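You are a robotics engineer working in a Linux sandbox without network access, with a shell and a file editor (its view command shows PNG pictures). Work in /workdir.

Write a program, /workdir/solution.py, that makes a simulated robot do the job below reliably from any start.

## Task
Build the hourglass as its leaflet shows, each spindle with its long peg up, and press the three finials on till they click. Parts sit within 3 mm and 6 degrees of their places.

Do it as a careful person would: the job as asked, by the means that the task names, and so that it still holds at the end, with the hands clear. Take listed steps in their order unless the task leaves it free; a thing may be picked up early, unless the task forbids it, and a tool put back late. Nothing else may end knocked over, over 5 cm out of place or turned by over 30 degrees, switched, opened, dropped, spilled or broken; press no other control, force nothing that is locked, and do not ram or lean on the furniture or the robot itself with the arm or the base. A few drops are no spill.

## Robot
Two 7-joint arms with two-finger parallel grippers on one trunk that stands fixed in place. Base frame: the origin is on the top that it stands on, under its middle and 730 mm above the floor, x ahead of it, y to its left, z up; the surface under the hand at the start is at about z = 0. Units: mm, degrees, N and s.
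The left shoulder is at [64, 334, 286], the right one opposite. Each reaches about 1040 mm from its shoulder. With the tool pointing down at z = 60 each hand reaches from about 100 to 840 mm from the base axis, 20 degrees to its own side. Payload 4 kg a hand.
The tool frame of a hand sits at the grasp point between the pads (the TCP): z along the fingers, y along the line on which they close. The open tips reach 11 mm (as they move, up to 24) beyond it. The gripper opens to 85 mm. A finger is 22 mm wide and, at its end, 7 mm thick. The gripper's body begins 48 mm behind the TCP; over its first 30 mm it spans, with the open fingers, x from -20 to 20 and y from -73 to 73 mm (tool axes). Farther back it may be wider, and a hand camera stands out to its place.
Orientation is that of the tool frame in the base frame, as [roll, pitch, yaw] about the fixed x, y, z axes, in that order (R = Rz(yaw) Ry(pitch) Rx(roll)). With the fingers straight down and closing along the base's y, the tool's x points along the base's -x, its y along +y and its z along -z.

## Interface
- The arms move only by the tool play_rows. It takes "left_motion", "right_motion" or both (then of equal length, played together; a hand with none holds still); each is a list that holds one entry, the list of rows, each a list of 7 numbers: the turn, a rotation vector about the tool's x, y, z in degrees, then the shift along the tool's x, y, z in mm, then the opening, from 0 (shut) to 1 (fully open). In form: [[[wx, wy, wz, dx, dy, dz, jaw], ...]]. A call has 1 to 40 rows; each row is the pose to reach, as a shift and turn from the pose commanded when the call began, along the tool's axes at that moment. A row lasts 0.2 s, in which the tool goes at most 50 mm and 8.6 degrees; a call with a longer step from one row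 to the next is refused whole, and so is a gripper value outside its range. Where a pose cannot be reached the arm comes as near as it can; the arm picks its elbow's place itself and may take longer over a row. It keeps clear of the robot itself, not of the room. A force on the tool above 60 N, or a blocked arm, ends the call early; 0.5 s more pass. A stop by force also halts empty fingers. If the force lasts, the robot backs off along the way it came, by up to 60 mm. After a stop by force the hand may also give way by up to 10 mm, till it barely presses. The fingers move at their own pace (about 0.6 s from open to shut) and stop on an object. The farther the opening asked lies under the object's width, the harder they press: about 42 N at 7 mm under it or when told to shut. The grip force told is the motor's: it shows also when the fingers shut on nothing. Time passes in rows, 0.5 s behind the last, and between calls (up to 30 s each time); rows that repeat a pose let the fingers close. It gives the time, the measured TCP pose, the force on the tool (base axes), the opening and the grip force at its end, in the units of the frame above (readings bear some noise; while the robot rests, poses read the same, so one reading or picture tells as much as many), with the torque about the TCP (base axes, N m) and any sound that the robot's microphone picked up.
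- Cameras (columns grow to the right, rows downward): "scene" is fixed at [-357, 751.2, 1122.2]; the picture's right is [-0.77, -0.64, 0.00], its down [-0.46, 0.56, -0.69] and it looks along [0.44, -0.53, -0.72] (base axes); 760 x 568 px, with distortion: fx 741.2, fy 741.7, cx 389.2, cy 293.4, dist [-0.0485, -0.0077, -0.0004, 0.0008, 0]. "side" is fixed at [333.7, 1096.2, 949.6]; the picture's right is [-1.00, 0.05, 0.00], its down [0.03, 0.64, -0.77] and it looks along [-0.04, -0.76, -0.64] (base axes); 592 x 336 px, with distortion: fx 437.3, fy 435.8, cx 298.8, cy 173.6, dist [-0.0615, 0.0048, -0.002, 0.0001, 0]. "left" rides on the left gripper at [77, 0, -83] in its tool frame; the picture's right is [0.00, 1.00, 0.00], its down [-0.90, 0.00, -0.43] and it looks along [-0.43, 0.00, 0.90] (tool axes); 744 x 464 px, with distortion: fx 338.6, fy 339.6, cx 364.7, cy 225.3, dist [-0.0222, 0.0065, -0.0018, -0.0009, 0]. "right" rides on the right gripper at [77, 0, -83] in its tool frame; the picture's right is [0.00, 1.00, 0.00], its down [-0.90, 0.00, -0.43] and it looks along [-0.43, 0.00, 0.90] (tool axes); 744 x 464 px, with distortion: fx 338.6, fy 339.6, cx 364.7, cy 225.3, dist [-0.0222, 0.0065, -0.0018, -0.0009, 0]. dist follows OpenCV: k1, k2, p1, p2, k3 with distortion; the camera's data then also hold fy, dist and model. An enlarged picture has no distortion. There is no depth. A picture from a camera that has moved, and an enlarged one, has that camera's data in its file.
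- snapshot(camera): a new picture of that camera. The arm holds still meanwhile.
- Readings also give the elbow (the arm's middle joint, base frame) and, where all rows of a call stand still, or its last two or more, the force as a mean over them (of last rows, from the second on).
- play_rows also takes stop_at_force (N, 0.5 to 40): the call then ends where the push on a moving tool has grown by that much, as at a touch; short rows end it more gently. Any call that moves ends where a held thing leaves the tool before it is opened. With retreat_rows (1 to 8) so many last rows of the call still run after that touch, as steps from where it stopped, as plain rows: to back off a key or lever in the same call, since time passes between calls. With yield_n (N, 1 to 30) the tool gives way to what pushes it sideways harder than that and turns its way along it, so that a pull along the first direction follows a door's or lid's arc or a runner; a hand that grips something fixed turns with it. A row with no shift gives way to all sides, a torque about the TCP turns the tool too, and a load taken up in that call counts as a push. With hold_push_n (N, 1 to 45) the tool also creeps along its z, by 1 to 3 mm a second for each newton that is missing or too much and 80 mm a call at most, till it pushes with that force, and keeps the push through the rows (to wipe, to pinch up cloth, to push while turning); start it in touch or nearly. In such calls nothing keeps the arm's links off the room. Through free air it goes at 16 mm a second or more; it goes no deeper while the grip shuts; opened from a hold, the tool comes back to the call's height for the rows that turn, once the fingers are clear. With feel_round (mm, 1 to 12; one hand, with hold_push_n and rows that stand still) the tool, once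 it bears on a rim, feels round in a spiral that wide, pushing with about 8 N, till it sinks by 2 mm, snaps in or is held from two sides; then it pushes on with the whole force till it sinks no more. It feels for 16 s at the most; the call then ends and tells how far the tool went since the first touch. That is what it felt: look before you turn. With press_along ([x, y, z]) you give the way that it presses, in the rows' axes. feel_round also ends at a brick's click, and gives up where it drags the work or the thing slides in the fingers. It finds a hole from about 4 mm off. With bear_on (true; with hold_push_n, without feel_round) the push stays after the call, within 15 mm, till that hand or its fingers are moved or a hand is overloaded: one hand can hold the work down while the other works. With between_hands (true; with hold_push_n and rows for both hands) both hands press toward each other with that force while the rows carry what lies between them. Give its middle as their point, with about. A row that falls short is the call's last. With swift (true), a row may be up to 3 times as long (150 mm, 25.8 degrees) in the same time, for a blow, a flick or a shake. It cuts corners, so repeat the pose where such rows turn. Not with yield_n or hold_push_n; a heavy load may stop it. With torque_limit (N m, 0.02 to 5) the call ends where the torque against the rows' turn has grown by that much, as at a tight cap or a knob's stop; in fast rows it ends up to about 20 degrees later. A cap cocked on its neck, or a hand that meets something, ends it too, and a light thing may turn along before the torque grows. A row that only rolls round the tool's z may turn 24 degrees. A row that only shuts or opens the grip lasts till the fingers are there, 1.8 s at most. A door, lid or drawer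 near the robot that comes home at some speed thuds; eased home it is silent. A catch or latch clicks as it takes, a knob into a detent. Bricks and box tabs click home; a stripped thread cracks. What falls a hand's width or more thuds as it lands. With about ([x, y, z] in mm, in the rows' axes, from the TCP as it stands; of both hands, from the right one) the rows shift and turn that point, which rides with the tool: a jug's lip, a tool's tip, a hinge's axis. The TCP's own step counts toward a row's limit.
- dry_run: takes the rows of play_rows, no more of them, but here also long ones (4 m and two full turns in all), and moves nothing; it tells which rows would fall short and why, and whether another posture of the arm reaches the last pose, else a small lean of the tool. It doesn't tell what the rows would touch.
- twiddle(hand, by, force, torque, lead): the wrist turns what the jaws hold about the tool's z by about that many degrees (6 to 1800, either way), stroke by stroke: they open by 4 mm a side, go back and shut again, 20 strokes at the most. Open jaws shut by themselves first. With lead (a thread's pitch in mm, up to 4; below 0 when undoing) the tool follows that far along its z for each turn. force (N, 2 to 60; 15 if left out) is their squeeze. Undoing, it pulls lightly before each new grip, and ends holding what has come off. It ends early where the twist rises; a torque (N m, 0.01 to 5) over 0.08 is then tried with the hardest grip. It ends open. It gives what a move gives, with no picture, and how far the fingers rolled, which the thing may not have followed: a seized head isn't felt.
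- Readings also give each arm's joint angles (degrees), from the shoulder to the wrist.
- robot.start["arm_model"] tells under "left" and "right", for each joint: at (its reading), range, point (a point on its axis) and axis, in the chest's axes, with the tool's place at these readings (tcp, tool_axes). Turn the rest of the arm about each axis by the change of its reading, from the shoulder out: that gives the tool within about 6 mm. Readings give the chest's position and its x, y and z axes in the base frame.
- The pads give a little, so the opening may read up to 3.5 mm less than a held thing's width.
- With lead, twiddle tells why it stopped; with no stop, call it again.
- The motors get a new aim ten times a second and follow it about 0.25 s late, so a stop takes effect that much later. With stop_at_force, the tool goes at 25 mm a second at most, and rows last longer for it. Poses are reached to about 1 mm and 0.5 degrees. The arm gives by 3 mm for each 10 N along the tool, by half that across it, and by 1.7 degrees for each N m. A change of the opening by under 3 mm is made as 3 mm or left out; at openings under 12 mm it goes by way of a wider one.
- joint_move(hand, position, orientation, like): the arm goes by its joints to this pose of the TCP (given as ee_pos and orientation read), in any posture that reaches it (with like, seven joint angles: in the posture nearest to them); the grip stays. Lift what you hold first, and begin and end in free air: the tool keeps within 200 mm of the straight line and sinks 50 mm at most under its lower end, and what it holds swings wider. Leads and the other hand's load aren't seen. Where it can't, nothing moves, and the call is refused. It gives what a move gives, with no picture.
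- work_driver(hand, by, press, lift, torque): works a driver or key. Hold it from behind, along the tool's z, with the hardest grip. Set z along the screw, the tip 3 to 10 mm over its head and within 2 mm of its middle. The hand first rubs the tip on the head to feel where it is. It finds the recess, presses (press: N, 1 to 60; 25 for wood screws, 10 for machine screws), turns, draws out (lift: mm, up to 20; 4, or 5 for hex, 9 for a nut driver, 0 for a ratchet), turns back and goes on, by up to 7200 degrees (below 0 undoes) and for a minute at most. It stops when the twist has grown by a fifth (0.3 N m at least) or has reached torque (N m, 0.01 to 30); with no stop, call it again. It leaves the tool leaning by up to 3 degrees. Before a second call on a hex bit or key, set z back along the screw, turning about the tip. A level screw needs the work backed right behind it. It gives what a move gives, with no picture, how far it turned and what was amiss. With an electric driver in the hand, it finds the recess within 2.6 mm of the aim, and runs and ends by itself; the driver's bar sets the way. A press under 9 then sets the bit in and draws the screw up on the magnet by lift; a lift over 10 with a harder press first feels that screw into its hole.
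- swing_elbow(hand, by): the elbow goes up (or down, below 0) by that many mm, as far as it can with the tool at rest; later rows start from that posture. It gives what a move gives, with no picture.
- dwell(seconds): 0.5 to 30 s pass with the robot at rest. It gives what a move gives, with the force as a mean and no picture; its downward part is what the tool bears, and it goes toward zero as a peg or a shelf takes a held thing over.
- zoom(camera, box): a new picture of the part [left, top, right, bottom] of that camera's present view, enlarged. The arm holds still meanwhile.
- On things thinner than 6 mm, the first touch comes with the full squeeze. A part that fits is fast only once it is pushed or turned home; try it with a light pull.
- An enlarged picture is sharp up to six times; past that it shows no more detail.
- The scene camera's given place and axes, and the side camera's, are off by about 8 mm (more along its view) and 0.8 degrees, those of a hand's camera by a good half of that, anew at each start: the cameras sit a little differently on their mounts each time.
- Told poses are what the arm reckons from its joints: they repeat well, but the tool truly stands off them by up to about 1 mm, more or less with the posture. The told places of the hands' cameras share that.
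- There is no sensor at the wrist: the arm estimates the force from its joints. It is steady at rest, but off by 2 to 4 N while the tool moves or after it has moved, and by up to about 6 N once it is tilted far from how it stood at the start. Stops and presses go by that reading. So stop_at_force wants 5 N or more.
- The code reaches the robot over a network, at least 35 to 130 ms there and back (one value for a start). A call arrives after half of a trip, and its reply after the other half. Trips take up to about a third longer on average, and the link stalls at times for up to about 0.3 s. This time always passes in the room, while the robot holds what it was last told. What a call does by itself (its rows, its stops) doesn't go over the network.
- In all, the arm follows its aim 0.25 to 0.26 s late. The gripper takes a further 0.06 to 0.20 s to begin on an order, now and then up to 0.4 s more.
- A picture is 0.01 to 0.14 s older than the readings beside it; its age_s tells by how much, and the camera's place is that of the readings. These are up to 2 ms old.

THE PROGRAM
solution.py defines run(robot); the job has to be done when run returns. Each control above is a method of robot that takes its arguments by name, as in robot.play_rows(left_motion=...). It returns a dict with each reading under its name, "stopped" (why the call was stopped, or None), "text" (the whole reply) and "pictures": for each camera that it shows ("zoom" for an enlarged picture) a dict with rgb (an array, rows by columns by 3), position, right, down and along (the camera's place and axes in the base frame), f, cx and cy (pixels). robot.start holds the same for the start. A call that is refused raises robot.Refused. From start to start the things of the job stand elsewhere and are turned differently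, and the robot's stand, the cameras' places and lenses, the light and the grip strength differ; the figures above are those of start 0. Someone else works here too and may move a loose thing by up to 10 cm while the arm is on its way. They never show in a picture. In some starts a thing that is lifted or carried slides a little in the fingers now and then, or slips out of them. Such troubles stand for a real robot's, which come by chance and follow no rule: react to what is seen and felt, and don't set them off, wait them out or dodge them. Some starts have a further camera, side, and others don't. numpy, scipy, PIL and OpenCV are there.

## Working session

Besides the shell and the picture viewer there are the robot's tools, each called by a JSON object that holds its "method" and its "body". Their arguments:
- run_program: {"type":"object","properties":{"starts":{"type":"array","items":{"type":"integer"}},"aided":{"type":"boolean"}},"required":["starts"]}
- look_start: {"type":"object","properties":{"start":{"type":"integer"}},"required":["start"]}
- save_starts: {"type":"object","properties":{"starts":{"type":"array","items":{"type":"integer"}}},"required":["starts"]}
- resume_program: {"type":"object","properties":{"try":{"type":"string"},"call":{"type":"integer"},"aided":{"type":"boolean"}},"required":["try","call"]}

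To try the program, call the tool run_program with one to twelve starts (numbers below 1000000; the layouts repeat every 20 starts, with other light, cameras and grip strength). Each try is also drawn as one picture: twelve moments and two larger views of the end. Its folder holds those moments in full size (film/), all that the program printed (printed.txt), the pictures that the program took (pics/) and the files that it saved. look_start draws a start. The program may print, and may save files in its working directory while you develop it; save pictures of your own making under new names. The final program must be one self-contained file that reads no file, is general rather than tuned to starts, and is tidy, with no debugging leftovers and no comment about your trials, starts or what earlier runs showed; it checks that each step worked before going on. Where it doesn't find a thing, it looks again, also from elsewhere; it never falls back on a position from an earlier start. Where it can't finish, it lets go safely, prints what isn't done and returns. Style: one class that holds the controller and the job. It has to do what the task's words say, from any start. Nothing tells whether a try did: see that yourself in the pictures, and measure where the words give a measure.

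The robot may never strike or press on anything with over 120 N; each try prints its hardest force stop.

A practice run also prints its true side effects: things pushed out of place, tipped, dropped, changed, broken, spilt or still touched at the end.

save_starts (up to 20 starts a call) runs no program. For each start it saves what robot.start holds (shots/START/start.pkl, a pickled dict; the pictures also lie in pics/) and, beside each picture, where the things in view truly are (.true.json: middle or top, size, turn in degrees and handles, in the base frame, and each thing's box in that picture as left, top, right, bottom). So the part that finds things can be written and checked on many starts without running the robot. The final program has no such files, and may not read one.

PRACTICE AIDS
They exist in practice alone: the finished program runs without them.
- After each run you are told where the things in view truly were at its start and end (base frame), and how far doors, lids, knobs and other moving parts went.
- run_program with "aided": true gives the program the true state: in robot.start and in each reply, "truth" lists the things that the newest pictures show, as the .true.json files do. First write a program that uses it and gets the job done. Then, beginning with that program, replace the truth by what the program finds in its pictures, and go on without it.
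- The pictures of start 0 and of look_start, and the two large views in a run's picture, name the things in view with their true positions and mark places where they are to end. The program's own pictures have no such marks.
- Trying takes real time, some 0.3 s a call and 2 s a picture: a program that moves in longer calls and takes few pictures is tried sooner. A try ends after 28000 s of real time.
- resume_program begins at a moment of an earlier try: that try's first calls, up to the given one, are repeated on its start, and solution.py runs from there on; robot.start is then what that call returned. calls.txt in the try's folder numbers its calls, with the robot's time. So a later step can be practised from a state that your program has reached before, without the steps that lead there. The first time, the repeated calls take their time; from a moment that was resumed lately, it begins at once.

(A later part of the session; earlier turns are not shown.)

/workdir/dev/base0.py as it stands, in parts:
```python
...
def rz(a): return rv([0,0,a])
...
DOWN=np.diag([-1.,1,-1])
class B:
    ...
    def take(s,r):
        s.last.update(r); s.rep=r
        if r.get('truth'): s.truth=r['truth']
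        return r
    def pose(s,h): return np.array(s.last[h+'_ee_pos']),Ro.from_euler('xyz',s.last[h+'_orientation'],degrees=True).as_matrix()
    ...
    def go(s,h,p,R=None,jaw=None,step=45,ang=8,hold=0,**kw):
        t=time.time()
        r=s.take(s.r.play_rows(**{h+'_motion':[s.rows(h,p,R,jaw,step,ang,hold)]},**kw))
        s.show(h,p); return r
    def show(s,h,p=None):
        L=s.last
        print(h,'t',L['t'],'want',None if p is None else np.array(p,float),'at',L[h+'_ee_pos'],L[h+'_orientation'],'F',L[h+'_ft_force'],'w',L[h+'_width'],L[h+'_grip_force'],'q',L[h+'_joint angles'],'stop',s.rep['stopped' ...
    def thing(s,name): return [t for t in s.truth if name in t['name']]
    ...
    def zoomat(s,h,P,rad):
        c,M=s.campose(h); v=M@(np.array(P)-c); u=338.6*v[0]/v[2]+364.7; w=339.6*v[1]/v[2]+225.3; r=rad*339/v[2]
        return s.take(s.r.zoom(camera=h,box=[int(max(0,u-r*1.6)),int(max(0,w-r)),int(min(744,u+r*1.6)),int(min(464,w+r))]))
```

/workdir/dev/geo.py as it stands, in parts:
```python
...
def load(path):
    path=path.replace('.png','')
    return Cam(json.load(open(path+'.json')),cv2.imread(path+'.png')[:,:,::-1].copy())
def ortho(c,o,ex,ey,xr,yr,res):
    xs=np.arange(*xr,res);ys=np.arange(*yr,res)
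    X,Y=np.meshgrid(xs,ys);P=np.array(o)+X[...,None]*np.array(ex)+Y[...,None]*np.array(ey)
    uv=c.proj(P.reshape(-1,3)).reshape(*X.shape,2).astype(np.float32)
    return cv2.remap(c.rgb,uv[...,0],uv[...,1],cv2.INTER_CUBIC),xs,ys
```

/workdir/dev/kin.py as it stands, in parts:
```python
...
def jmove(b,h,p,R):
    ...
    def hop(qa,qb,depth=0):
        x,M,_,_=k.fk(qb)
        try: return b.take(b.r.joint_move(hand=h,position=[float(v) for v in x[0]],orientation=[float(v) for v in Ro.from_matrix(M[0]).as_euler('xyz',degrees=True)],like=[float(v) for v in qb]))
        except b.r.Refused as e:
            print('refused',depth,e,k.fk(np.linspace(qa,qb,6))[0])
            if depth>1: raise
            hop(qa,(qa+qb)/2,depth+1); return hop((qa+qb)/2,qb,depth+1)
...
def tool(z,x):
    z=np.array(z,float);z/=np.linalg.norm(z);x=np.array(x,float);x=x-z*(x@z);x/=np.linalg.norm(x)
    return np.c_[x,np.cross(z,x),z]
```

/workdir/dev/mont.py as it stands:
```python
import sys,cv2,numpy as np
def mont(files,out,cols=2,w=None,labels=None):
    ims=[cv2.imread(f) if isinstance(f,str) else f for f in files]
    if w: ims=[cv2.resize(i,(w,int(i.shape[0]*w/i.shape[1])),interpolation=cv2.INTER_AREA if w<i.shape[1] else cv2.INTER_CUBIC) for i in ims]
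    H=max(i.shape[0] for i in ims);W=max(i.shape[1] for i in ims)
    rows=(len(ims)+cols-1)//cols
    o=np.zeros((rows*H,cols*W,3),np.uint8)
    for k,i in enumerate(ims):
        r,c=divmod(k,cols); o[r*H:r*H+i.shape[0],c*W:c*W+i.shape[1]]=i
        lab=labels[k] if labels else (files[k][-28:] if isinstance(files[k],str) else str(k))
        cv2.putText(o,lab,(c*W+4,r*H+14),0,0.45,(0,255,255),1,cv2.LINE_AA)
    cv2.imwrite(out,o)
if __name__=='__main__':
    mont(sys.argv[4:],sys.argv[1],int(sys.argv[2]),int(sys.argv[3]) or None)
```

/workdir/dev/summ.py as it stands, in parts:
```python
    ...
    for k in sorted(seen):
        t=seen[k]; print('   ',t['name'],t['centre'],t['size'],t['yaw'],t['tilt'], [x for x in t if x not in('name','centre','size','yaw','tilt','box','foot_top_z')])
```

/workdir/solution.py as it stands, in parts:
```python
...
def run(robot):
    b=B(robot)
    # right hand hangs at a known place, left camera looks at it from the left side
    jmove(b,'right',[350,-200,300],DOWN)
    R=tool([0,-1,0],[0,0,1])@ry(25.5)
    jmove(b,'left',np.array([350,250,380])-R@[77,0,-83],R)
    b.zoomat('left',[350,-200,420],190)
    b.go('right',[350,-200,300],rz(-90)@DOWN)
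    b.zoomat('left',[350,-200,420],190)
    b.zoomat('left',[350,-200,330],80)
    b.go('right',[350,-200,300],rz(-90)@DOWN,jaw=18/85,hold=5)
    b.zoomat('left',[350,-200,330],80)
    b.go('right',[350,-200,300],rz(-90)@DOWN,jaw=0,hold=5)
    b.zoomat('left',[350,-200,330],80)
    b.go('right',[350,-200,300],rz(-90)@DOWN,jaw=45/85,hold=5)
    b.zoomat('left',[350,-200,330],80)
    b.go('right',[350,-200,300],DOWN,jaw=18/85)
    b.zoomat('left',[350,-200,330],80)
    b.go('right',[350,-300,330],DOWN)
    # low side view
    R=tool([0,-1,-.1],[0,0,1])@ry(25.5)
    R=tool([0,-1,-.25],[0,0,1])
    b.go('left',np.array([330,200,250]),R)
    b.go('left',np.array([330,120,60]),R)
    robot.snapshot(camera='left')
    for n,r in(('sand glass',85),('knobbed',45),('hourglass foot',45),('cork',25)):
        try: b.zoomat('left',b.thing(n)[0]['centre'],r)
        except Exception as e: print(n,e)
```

View /workdir/v/a.png

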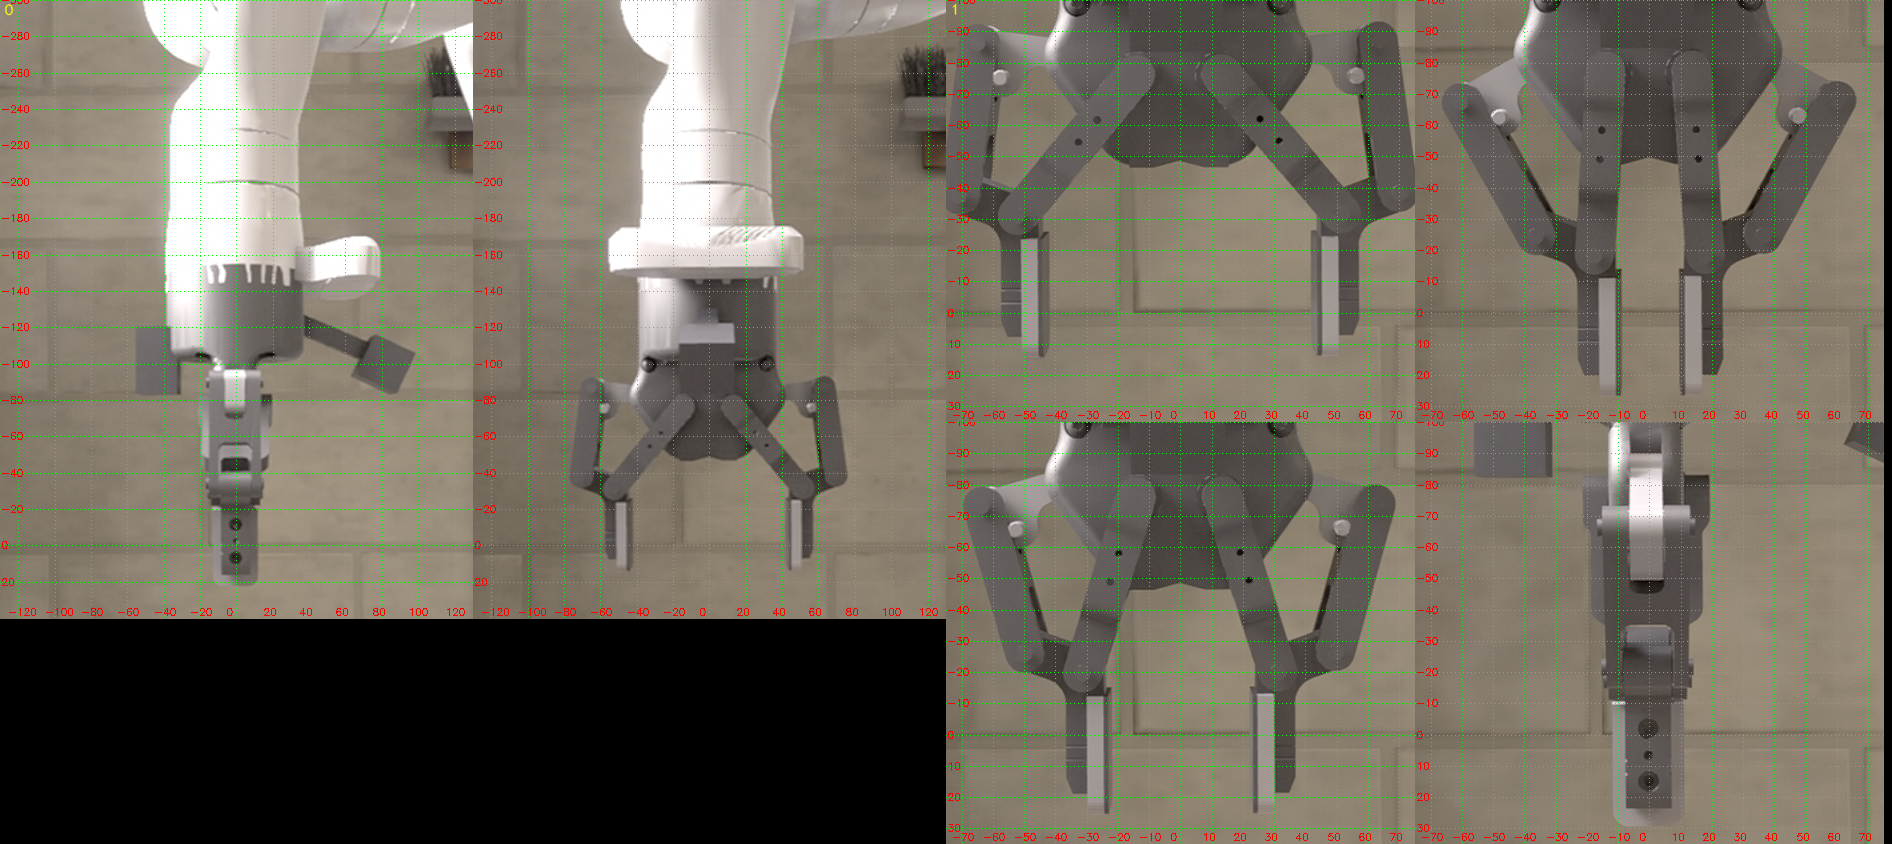

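View /workdir/v/b.png

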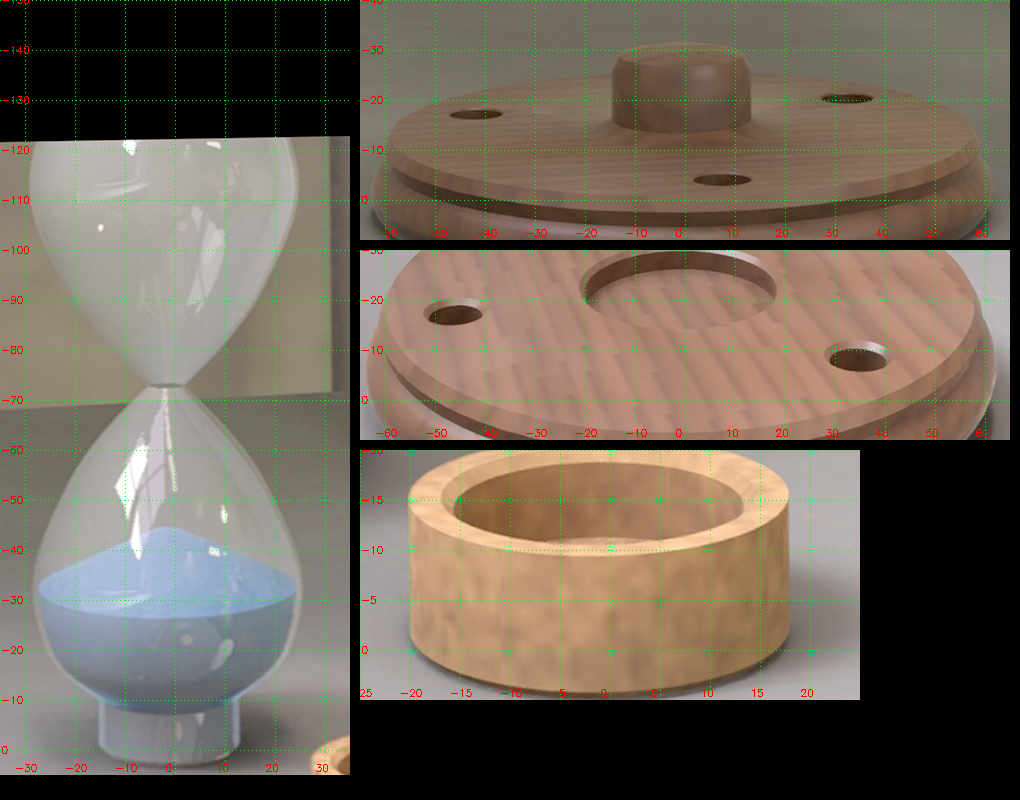

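```bash
cd /workdir; cat dev/base0.py dev/kin.py > solution.py; cat >> solution.py <<'E'
def pr(b,*names):
    for t in b.truth:
        if any(n in t['name'] for n in names): print('      ',t['name'],t['centre'],t['yaw'],t['tilt'],t['foot_top_z'])
def lookscene(b,P,rad=110,cam='scene'):
    p=b.r.start['pictures'][cam]; M=np.array([p['right'],p['down'],p['along']])
    v=M@(np.array(P)-p['position']); u=p['f']*v[0]/v[2]+p['cx']; w=p['f']*v[1]/v[2]+p['cy']; r=rad*p['f']/v[2]
    b.take(b.r.zoom(camera=cam,box=[int(u-r*1.33),int(w-r),int(u+r*1.33),int(w+r)]))
def run(robot):
    b=B(robot); T0=list(b.truth)
    get=lambda n:[t for t in T0 if n in t['name']]
    foot=get('hourglass foot')[0]; F=np.array(foot['centre'])*[1,1,0]
    holes=[F+rz(foot['yaw']+90+120*k)@[45,0,0] for k in range(3)]
    R=rz(180)@DOWN
    Z=lambda z:np.array([0,0,z])
    def pick(h,c,z,R,w,open_=None,up=120):
        c=np.array(c)*[1,1,0]
        b.go(h,c+Z(z+up),R,jaw=(open_ or w+25)/85)
        b.go(h,c+Z(z+25),R,hold=1); b.go(h,c+Z(z),R,step=10,hold=1)
        b.go(h,c+Z(z),R,jaw=0,hold=4)
        b.go(h,c+Z(z+up),R,step=25)
    def put(h,c,z,R,w,pre=12,force=8):
        b.go(h,c+Z(z+60),R); b.go(h,c+Z(z+pre),R,step=15,hold=1); b.go(h,c+Z(z+pre),R,hold=1)
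        b.zoomat(h,c+Z(z-30),60)
        r=b.go(h,c+Z(z-4),R,step=2,stop_at_force=force); print(r['text'].split('t:')[0])
        b.take(robot.dwell(seconds=.5)); b.show(h)
        p,_=b.pose(h)
        b.go(h,p,R,jaw=(w+14)/85,hold=3); b.go(h,p+Z(70),R,step=20)
    b.go('right',[350,-256,330],rz(-90)@DOWN); b.go('right',[350,-256,330],R)
    print('SEAT'); pick('right',get('cork')[0]['centre'],31,rz(120)@DOWN,37,up=180)
    put('right',F,31+17,rz(120)@DOWN,37); lookscene(b,F+Z(20)); pr(b,'cork','foot')
    b.go('right',F+Z(330),R)
    print('GLASS'); pick('right',get('sand glass')[0]['centre'],159.5,R,28,up=70)
    put('right',F,159.5+21,R,28,pre=15); lookscene(b,F+Z(90)); pr(b,'cork','foot','sand')
    b.go('right',[330,-200,400],R)
    b.go('left',[450,130,250],rz(90)@DOWN); b.go('left',[450,130,250],rz(170)@DOWN)
    H=np.array([400,80,260.])
    for sp,hole in zip(get('turned spindle'),holes):
        print('SPINDLE')
        ax=rz(sp['yaw'])@[0,1,0]; mid=np.array(sp['centre'])-ax*7
        RL=tool([0,0,-1],ax)
        pick('left',mid-ax*7.5,34.5,RL,18,open_=40,up=150)
        RH=tool([np.cos(-.9),np.sin(-.9),0],[0,0,1])
        b.go('left',H-RH[:,2]*13.5,RH,hold=1); b.go('left',H-RH[:,2]*13.5,RH,hold=1)
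        RR=tool([0,0,-1],RH[:,2])
        top=H+Z(7.5+62.5+14)
        b.go('right',top+Z(70),RR,jaw=45/85); b.go('right',top,RR,step=15,hold=1)
        lookscene(b,H+Z(30),130)
        b.go('right',top,RR,jaw=0,hold=4)
        b.go('left',b.pose('left')[0],RH,jaw=45/85,hold=3)
        b.go('left',H-RH[:,2]*90,RH,step=20)
        b.zoomat('left',H,110); b.zoomat('right',H,60); pr(b,'turned spindle')
        b.go('right',hole+Z(344),RR)
        put('right',hole,22+71+62.5+14,RR,18,pre=16); lookscene(b,F+Z(90)); pr(b,'turned spindle','foot','sand')
        b.go('right',hole+Z(380),RR)
        b.go('left',[450,130,250],rz(180)@DOWN)
E
```

```text
(no output)
```

{"method": "run_program", "body": {"starts": [13], "aided": true}}

```text
start 13: the program ran to its end; ended at 159 s after 115 calls; force stops 0; side effects: none; picture: runs/006_start13/film.png
truly, at the start (base frame, mm): hourglass foot middle [354.0, -126.0, 11.0], turned -70.0 degrees; cork seat middle [172.0, -230.0, 7.0], turned -96.0 degrees; sand glass middle [200.0, -296.0, 72.0], turned -100.0 degrees; knobbed hourglass top middle [389.0, -450.0, 16.0], turned 15.0 degrees; turned spindle middle [484.0, 168.0, 21.0], turned -79.0 degrees; turned spindle middle [493.0, 119.0, 21.0], turned -79.0 degrees; turned spindle middle [502.0, 70.0, 21.0], turned -79.0 degrees; acorn finial middle [201.0, -98.0, 13.0], turned -30.0 degrees; acorn finial middle [248.0, 258.0, 13.0], turned 129.0 degrees; acorn finial middle [211.0, 58.0, 13.0], turned -35.0 degrees; hourglass leaflet middle [605.0, -286.0, 133.0], turned -94.0 degrees; spindle cradle middle [485.0, 118.0, 9.0], turned -79.0 degrees
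truly, at the end (base frame, mm): hourglass foot middle [353.0, -126.0, 11.0], turned -70.0 degrees; cork seat middle [172.0, -230.0, 7.0], turned -96.0 degrees; sand glass middle [353.0, -127.0, 89.0], turned -100.0 degrees; knobbed hourglass top middle [389.0, -450.0, 16.0], turned 15.0 degrees; turned spindle middle [542.0, 166.0, 20.0], turned 175.0 degrees; turned spindle middle [544.0, 37.0, 21.0], turned 28.0 degrees; turned spindle middle [507.0, 75.0, 16.0], turned -68.0 degrees; acorn finial middle [201.0, -98.0, 13.0], turned -30.0 degrees; acorn finial middle [248.0, 258.0, 13.0], turned 129.0 degrees; acorn finial middle [211.0, 58.0, 13.0], turned -35.0 degrees; spindle cradle middle [486.0, 133.0, 9.0], turned -83.0 degrees; hourglass leaflet middle [605.0, -286.0, 133.0], turned -94.0 degrees
0.6, 0.4, 0.4] w 0.0 33.6 q [-31.5, 8.7, -68.7, 95.9, 8.4, 80.8, -90.0] stop None [] ["right joints allow a turn about the tool's z of"]
right t 144.5 want [ 346.19 -170.32  229.5 ] at [345.7, -170.9, 229.7] [179.5, -0.2, -51.7] F [0.0, -0.4, 0.7] w 0.0 34.1 q [-21.6, 18.1, -63.6, 111.5, 18.6, 62.0, -101.6] stop None [] ["right joints allow a turn about the tool's z of"]
right t 145.8 want [ 346.19 -170.32  185.5 ] at [345.9, -169.9, 185.0] [-179.9, 0.1, -51.6] F [-0.8, 0.7, 0.1] w 0.0 33.8 q [-16.8, 21.9, -58.8, 116.9, 23.2, 53.6, -106.0] stop None [] ["right joints allow a turn about the tool's z of"]
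right t 146.8 want [ 346.19 -170.32  185.5 ] at [347.1, -170.3, 186.0] [-179.9, 0.1, -51.6] F [0.0, -0.7, 0.3] w 0.0 33.7 q [-16.9, 21.8, -58.9, 116.7, 23.1, 53.9, -105.8] stop None [] ["right joints allow a turn about the tool's z of"]
right t 149.6 want [ 346.19 -170.32  165.5 ] at [345.7, -170.8, 165.2] [-179.9, 0.1, -51.6] F [-0.9, 0.0, 0.2] w 0.0 33.4 q [-14.2, 23.7, -56.2, 119.0, 25.6, 50.2, -108.3] stop None [] ["right joints allow a turn about the tool's z of"]

right t 150.7 want None at [345.7, -170.9, 165.4] [-179.9, 0.1, -51.6] F [-0.9, 0.0, 0.2] w 0.0 34.0 q [-14.3, 23.6, -56.2, 119.0, 25.6, 50.2, -108.3] stop None [] []
right t 152.0 want [ 345.7 -170.9  165.4] at [345.6, -170.9, 165.7] [-179.9, 0.1, -51.6] F [-1.1, -0.1, 1.4] w 32.0 0.1 q [-14.4, 23.6, -56.3, 119.0, 25.6, 50.2, -108.2] stop None [] ["right joints allow a turn about the tool's z of"]
right t 153.4 want [ 345.7 -170.9  235.4] at [345.7, -169.9, 235.9] [179.9, -0.3, -51.6] F [-0.5, -0.2, -0.3] w 32.0 0.0 q [-21.6, 16.8, -62.9, 111.0, 17.3, 62.4, -100.1] stop None [] ["right joints allow a turn about the tool's z of"]
       hourglass foot [353.0, -126.0, 11.0] -70.0 0 [0.0, 22.0]
       sand glass [353.0, -127.0, 89.0] -100.0 0 [17.0, 161.0]
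       turned spindle [542.0, 166.0, 20.0] 175.0 90 [12.0, 29.0]
       turned spindle [544.0, 37.0, 21.0] 28.0 101 [-8.0, 51.0]
       turned spindle [507.0, 75.0, 16.0] -68.0 84 [-4.0, 36.0]
right t 154.8 want [ 346.19 -170.32  380.  ] at [346.6, -170.4, 379.8] [180.0, 0.0, -51.5] F [-0.3, 0.2, -0.5] w 32.0 0.0 q [-32.2, 8.4, -69.7, 89.7, 7.9, 87.4, -89.2] stop None [] ["right joints allow a turn about the tool's z of"]
left t 159.2 want [450. 130. 250.] at [450.3, 130.3, 250.8] [179.8, 0.5, -0.1] F [0.3, 0.9, 0.4] w 44.8 0.0 q [-16.3, 54.2, -94.0, 90.0, -126.4, -93.2, 104.0] stop None [] ["left joints allow a turn about the tool's z of"]
```

```bash
cd /workdir; sed 's/\["\(left\|right\) joints allow.*//; s/stop None//; s/\[\]//g' runs/006_start13/printed.txt | head -62 | cut -c1-230
```

```text
right t 3.0 want [ 350. -256.  330.] at [349.9, -256.2, 329.7] [179.8, 0.0, 89.9] F [0.2, -0.8, 0.1] w 85.1 0.1 q [-51.4, 0.5, -64.7, 102.2, 0.5, 77.4, 76.5]   
right t 6.1 want [ 350. -256.  330.] at [350.2, -255.5, 330.1] [-180.0, 0.1, -0.1] F [0.3, -0.6, -0.1] w 85.1 0.0 q [-45.3, 0.9, -59.2, 101.9, 0.7, 77.8, -14.2]   
SEAT
right t 8.2 want [ 172. -230.  211.] at [171.5, -230.6, 211.2] [179.8, -0.1, -60.1] F [0.3, -0.6, -0.5] w 62.1 0.0 q [-51.8, -38.5, -45.9, 137.3, -27.5, 73.7, -38.8]   
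right t 10.1 want [ 172. -230.   56.] at [172.5, -229.7, 157.2] [179.8, 0.3, -60.0] F [0.0, -0.4, -0.3] w 62.1 0.0 q [-48.3, -24.9, -60.4, 145.0, -28.0, 51.8, -51.3]   ['right hand out of reach, approached as far as the arm can', 
right t 10.8 want [ 172. -230.   31.] at [172.5, -228.5, 156.1] [179.8, 0.4, -60.0] F [-0.1, 0.0, 1.5] w 62.1 0.1 q [-47.0, -23.3, -61.1, 145.0, -27.1, 50.4, -53.8]   ['right hand out of reach, approached as far as the arm can', "
right t 12.1 want [ 172. -230.   31.] at [173.5, -228.9, 154.6] [179.4, 0.1, -60.0] F [-0.1, -0.4, 0.8] w 0.0 31.6 q [-47.0, -22.0, -62.8, 144.9, -25.9, 49.1, -56.2]   ['right hand out of reach, approached as far as the arm can', 
right t 13.3 want [ 172. -230.  211.] at [172.2, -229.8, 210.6] [-179.8, -0.1, -60.0] F [-0.7, -0.9, -0.4] w 0.0 31.8 q [-36.5, -29.7, -44.6, 137.6, -22.4, 66.0, -54.7]   
right t 15.5 want [ 354. -126.  108.] at [353.9, -125.4, 108.0] [179.7, 0.0, -59.9] F [-0.3, -0.6, -0.3] w 0.0 32.1 q [-103.9, -39.7, -113.7, 117.9, -46.1, 54.2, -44.4]   
right t 17.1 want [ 354. -126.   60.] at [353.3, -126.1, 59.9] [180.0, 0.1, -60.0] F [-0.3, -0.4, -0.1] w 0.0 31.5 q [-108.4, -44.1, -120.3, 121.1, -54.2, 47.9, -37.7]   
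right t 18.0 want [ 354. -126.   60.] at [354.3, -126.3, 60.0] [180.0, 0.1, -59.9] F [-0.3, 0.4, -0.5] w 0.0 31.9 q [-108.5, -44.1, -120.3, 121.0, -54.2, 47.9, -37.7]   
right t 20.5 want [ 354. -126.   44.] at [354.2, -125.6, 43.8] [180.0, 0.1, -60.0] F [-0.2, -0.9, 1.1] w 0.0 32.2 q [-109.8, -46.0, -122.3, 121.5, -57.3, 46.4, -35.4]   

right t 21.5 want None at [354.2, -125.4, 44.1] [-179.9, 0.1, -59.9] F [-0.1, -0.8, 1.0] w 0.0 31.7 q [-109.7, -46.0, -122.2, 121.5, -57.3, 46.4, -35.4]   
right t 22.9 want [ 354.2 -125.4   44.1] at [353.8, -125.3, 43.9] [-179.7, -0.2, -60.0] F [-0.5, -0.2, 0.8] w 51.5 0.1 q [-109.4, -45.9, -122.2, 121.8, -57.6, 45.9, -35.4]   
right t 24.2 want [ 354.2 -125.4  114.1] at [354.5, -125.6, 114.9] [179.8, -0.1, -60.0] F [-1.0, -0.7, -0.4] w 51.5 0.0 q [-103.5, -38.7, -113.5, 117.4, -44.5, 54.6, -45.8]   
       hourglass foot [353.0, -126.0, 11.0] -70.0 0 [0.0, 22.0]
       cork seat [172.0, -230.0, 7.0] -96.0 0 [0.0, 14.0]
right t 26.6 want [ 354. -126.  330.] at [354.5, -126.2, 329.8] [-179.8, 0.0, -0.1] F [-0.8, -0.8, 0.1] w 51.5 0.1 q [-96.4, -14.6, -113.7, 93.6, -13.7, 80.7, -15.8]   
GLASS
right t 28.5 want [ 200.  -296.   229.5] at [199.6, -296.1, 229.1] [-179.9, 0.0, -0.2] F [-0.3, -0.8, 0.0] w 54.4 0.0 q [-95.0, 29.7, -134.7, 135.3, 22.2, 68.0, -52.5]   
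right t 29.5 want [ 200.  -296.   184.5] at [199.4, -296.1, 184.8] [179.6, 0.0, 0.3] F [-0.7, -1.2, 0.3] w 54.4 0.0 q [-86.5, 27.1, -124.1, 141.9, 26.9, 57.4, -55.8]   
right t 31.0 want [ 200.  -296.   159.5] at [201.6, -295.5, 161.6] [-179.9, 0.0, -0.2] F [0.5, -0.9, -0.5] w 54.4 0.0 q [-75.5, 29.1, -115.0, 145.0, 33.3, 53.2, -64.3]   
right t 32.2 want [ 200.  -296.   159.5] at [201.7, -295.5, 161.6] [-179.9, 0.0, -0.2] F [0.5, -0.9, -0.4] w 28.0 41.7 q [-75.6, 29.1, -115.1, 145.1, 33.3, 53.2, -64.3]   ['right hand out of reach, approached as far as the arm can
right t 33.4 want [ 200.  -296.   229.5] at [200.4, -296.3, 229.3] [179.8, 0.3, 0.2] F [-1.3, 0.2, -1.9] w 28.0 41.8 q [-83.2, 34.6, -131.9, 135.0, 26.2, 72.0, -62.9]   
right t 36.0 want [ 354.  -126.   240.5] at [354.2, -127.0, 241.2] [180.0, 0.0, -0.3] F [-0.3, -0.5, -0.3] w 28.0 41.7 q [-17.0, 26.5, -72.1, 105.6, 27.2, 68.2, -64.3]   
right t 38.3 want [ 354.  -126.   195.5] at [354.0, -125.5, 195.0] [-179.6, 0.0, 0.2] F [-0.5, -0.3, -1.6] w 28.0 42.2 q [-13.1, 29.5, -67.2, 110.8, 31.2, 60.5, -67.4]   
right t 39.3 want [ 354.  -126.   195.5] at [353.9, -125.3, 195.5] [179.9, 0.1, 0.2] F [-0.5, -0.5, -2.1] w 28.0 42.1 q [-12.5, 29.6, -66.9, 110.4, 31.2, 61.1, -67.6]   
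right t 41.9 want [ 354.  -126.   176.5] at [354.5, -126.0, 178.7] [179.8, -0.2, -0.1] F [-0.1, -0.4, 3.2] w 28.0 42.2 q [-11.4, 31.2, -65.9, 112.4, 33.9, 58.7, -70.4]   

right t 43.0 want None at [354.7, -125.8, 178.7] [179.8, -0.2, -0.1] F [0.2, -0.4, 3.2] w 28.0 41.4 q [-11.3, 31.2, -65.9, 112.3, 33.9, 58.8, -70.4]   
right t 44.8 want [ 354.7 -125.8  178.7] at [354.7, -126.0, 176.8] [179.8, -0.2, -0.2] F [-0.9, 0.5, 0.9] w 41.6 0.0 q [-11.2, 31.3, -65.6, 112.5, 34.1, 58.4, -70.6]   
right t 46.2 want [ 354.7 -125.8  248.7] at [354.7, -126.5, 248.6] [179.9, 0.2, -0.2] F [-1.3, -1.0, -0.8] w 41.6 0.0 q [-17.2, 26.1, -72.3, 104.4, 26.5, 69.5, -63.4]   
       hourglass foot [353.0, -126.0, 11.0] -70.0 0 [0.0, 22.0]
       cork seat [172.0, -230.0, 7.0] -96.0 0 [0.0, 14.0]
       sand glass [353.0, -127.0, 89.0] -100.0 0 [17.0, 161.0]
right t 47.7 want [ 330. -200.  400.] at [330.7, -200.9, 398.9] [-179.5, 0.0, 0.3] F [-0.9, 0.2, -0.3] w 41.6 0.1 q [-55.5, 16.2, -100.7, 90.2, 15.6, 92.4, -44.6]   
left t 50.7 want [450. 130. 250.] at [450.7, 130.1, 250.6] [-179.7, 0.1, -89.9] F [0.5, 0.1, -0.1] w 85.1 0.0 q [17.8, 21.2, -13.0, 91.6, 5.3, 67.6, 57.9]   
left t 53.3 want [450. 130. 250.] at [449.6, 129.7, 250.1] [179.9, 0.2, -9.9] F [0.0, 1.0, 0.2] w 85.1 0.0 q [28.9, 20.6, 2.8, 91.9, -1.3, 67.7, -15.9]   
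SPINDLE
left t 54.9 want [469.77 165.23 184.5 ] at [469.2, 165.8, 183.9] [179.8, 0.1, 10.9] F [-1.2, 1.1, 1.2] w 39.7 0.1 q [26.9, 25.0, 7.7, 98.6, -4.2, 56.7, -28.6]   
left t 56.3 want [469.77 165.23  59.5 ] at [470.1, 165.3, 59.8] [-179.7, 0.0, 10.9] F [0.5, 1.2, -0.6] w 39.7 0.1 q [26.2, 37.2, 6.3, 106.1, -5.8, 37.2, -27.4]   
left t 57.6 want [469.77 165.23  34.5 ] at [469.8, 165.0, 34.3] [179.8, -0.1, 10.9] F [0.8, 2.2, -1.8] w 39.7 0.0 q [25.3, 39.9, 5.4, 107.4, -6.6, 32.7, -26.6]   
left t 59.2 want [469.77 165.23  34.5 ] at [469.8, 165.0, 34.3] [179.8, -0.1, 10.9] F [1.1, 2.1, -1.6] w 16.3 41.8 q [25.4, 39.9, 5.4, 107.4, -6.6, 32.7, -26.6]   
left t 61.1 want [469.77 165.23 184.5 ] at [470.2, 165.2, 185.1] [-179.7, -0.1, 10.9] F [1.2, 0.6, -1.9] w 16.3 41.3 q [27.3, 25.1, 7.7, 98.1, -3.6, 57.1, -29.3]   
left t 64.9 want [391.61  90.57 260.  ] at [429.7, 123.7, 226.5] [160.8, -46.8, -8.4] F [-1.0, 0.9, 1.7] w 16.3 41.8 q [-40.5, 27.6, -82.9, 145.0, -46.2, -32.4, 41.5]   ['left hand out of reach, approached as far as the arm can', 
left t 65.6 want [391.61  90.57 260.  ] at [430.5, 123.3, 227.3] [160.8, -46.8, -8.4] F [0.9, 0.6, 1.7] w 16.3 42.2 q [-40.5, 27.3, -82.9, 144.7, -46.3, -31.9, 41.5]   ['left hand out of reach, approached as far as the arm can', "
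right t 67.9 want [400.  80. 414.] at [399.3, 81.1, 414.8] [-179.8, -0.1, -51.8] F [-0.3, 0.0, 0.0] w 44.8 0.1 q [34.0, 39.2, -50.5, 39.8, 31.4, 109.7, -117.4]   
right t 69.6 want [400.  80. 344.] at [399.7, 79.0, 344.9] [-179.9, 0.1, -51.2] F [-0.5, -0.8, 0.4] w 44.8 0.1 q [27.8, 39.0, -52.3, 56.2, 30.0, 96.3, -120.4]   
right t 71.3 want [400.  80. 344.] at [400.0, 80.5, 343.9] [-179.9, 0.1, -51.7] F [-0.2, -0.6, 0.4] w 0.0 34.1 q [28.0, 39.1, -52.1, 56.2, 30.0, 96.2, -120.9]   
left t 72.5 want [430.2 123.3 227.1] at [430.7, 122.8, 228.1] [160.8, -47.2, -8.9] F [-1.4, 0.4, 1.0] w 45.1 0.0 q [-40.8, 28.3, -83.5, 144.9, -46.2, -32.9, 42.3]   ['left hand out of reach, approached as far as the arm can', "lef
left t 73.3 want [344.06 150.5  260.  ] at [430.8, 122.8, 229.2] [160.8, -47.2, -8.8] F [-0.2, 0.9, -0.4] w 45.1 0.0 q [-41.1, 28.0, -83.7, 144.8, -46.3, -32.5, 42.4]   ['left hand out of reach, approached as far as the arm can', 
       turned spindle [539.0, 146.0, 27.0] -85.0 76 [-5.0, 59.0]
       turned spindle [493.0, 120.0, 21.0] -80.0 90 [12.0, 30.0]
       turned spindle [509.0, 55.0, 16.0] -60.0 84 [-4.0, 36.0]
right t 75.1 want [ 396.29 -110.61  344.  ] at [396.4, -110.9, 343.9] [180.0, 0.0, -51.6] F [-0.6, -0.7, 0.7] w 0.0 33.8 q [-8.6, 21.7, -60.6, 84.2, 18.9, 85.0, -103.3]   
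right t 76.3 want [ 396.29 -110.61  229.5 ] at [396.1, -110.4, 230.1] [179.9, 0.0, -51.5] F [0.3, -1.4, 0.4] w 0.0 33.7 q [-6.3, 27.6, -57.0, 99.5, 25.0, 66.9, -109.4]   
right t 77.6 want [ 396.29 -110.61  185.5 ] at [396.9, -111.4, 185.6] [179.9, 0.0, -51.6] F [-0.3, -0.7, 0.5] w 0.0 33.7 q [-3.8, 30.5, -53.4, 104.1, 28.1, 59.8, -112.1]   
right t 78.6 want [ 396.29 -110.61  185.5 ] at [395.9, -110.2, 185.4] [179.9, 0.0, -51.6] F [-1.0, -2.1, 0.0] w 0.0 33.8 q [-3.5, 30.5, -53.3, 104.2, 28.1, 59.7, -112.3]   
right t 81.2 want [ 396.29 -110.61  165.5 ] at [396.3, -110.6, 165.2] [179.9, 0.0, -51.6] F [-0.4, -0.5, 1.0] w 0.0 34.1 q [-2.9, 32.5, -52.7, 106.0, 30.6, 57.0, -114.4]   

right t 82.3 want None at [396.4, -110.5, 165.4] [179.9, 0.0, -51.6] F [-0.4, -0.6, 1.1] w 0.0 34.1 q [-2.9, 32.4, -52.7, 106.0, 30.6, 57.0, -114.4]   
```

View /workdir/runs/006_start13/film.png

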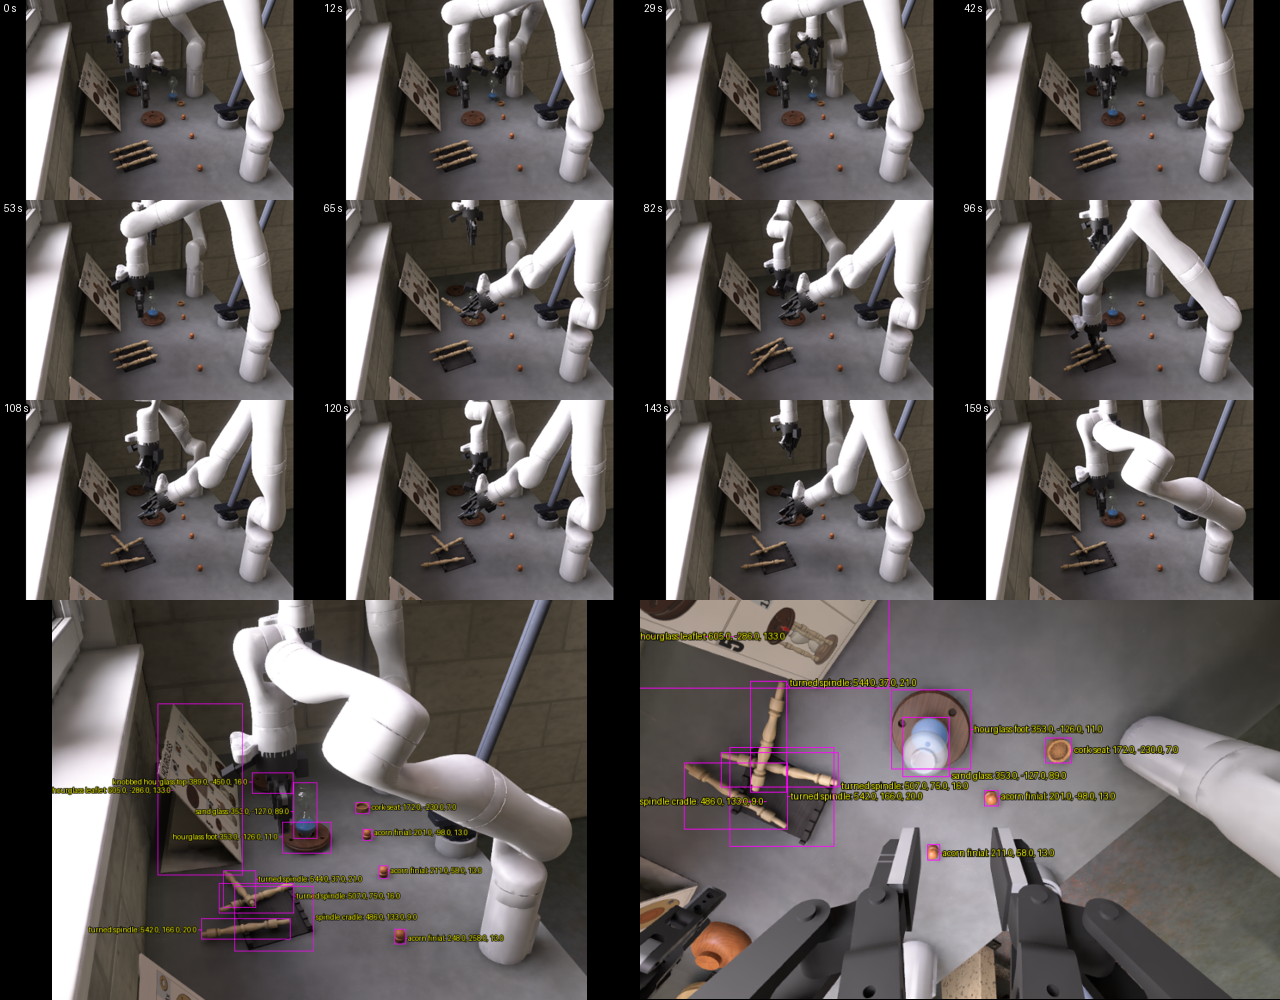

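```bash
cd /workdir; cat > dev/m3.py <<'E'
import sys,glob; sys.path.insert(0,'dev')
from geo import *
from mont import mont
o=[];L=[]
for i,cam in [(0,'scene'),(3,'scene'),(5,'scene'),(6,'scene'),(9,'scene'),(15,'scene'),(11,'scene'),(2,'scene')]:
    c=load(f'shots/{i}/pics/000_{cam}')
    im,xs,ys=ortho(c,[0,0,0],[0,-1,0],[-1,0,0],(-700,1000),(-850,200),2.7)
    im=np.clip((im/255.)**.7*255,0,255).astype(np.uint8)[:,:,::-1].copy(); res=2.7
    for v in np.arange(-700,1000,100):
        u=int((v+700)/res); im[::4,u]=(0,255,0); cv2.putText(im,str(-v),(u-10,im.shape[0]-4),0,.33,(0,0,255),1)
    for v in np.arange(-800,200,100):
        u=int((v+850)/res); im[u,::4]=(0,255,0); cv2.putText(im,str(-v),(1,u+3),0,.33,(0,0,255),1)
    o.append(im);L.append(str(i))
mont(o,'v/a.png',3,labels=L)
E
python3 dev/m3.py
```

```text
(no output)
```

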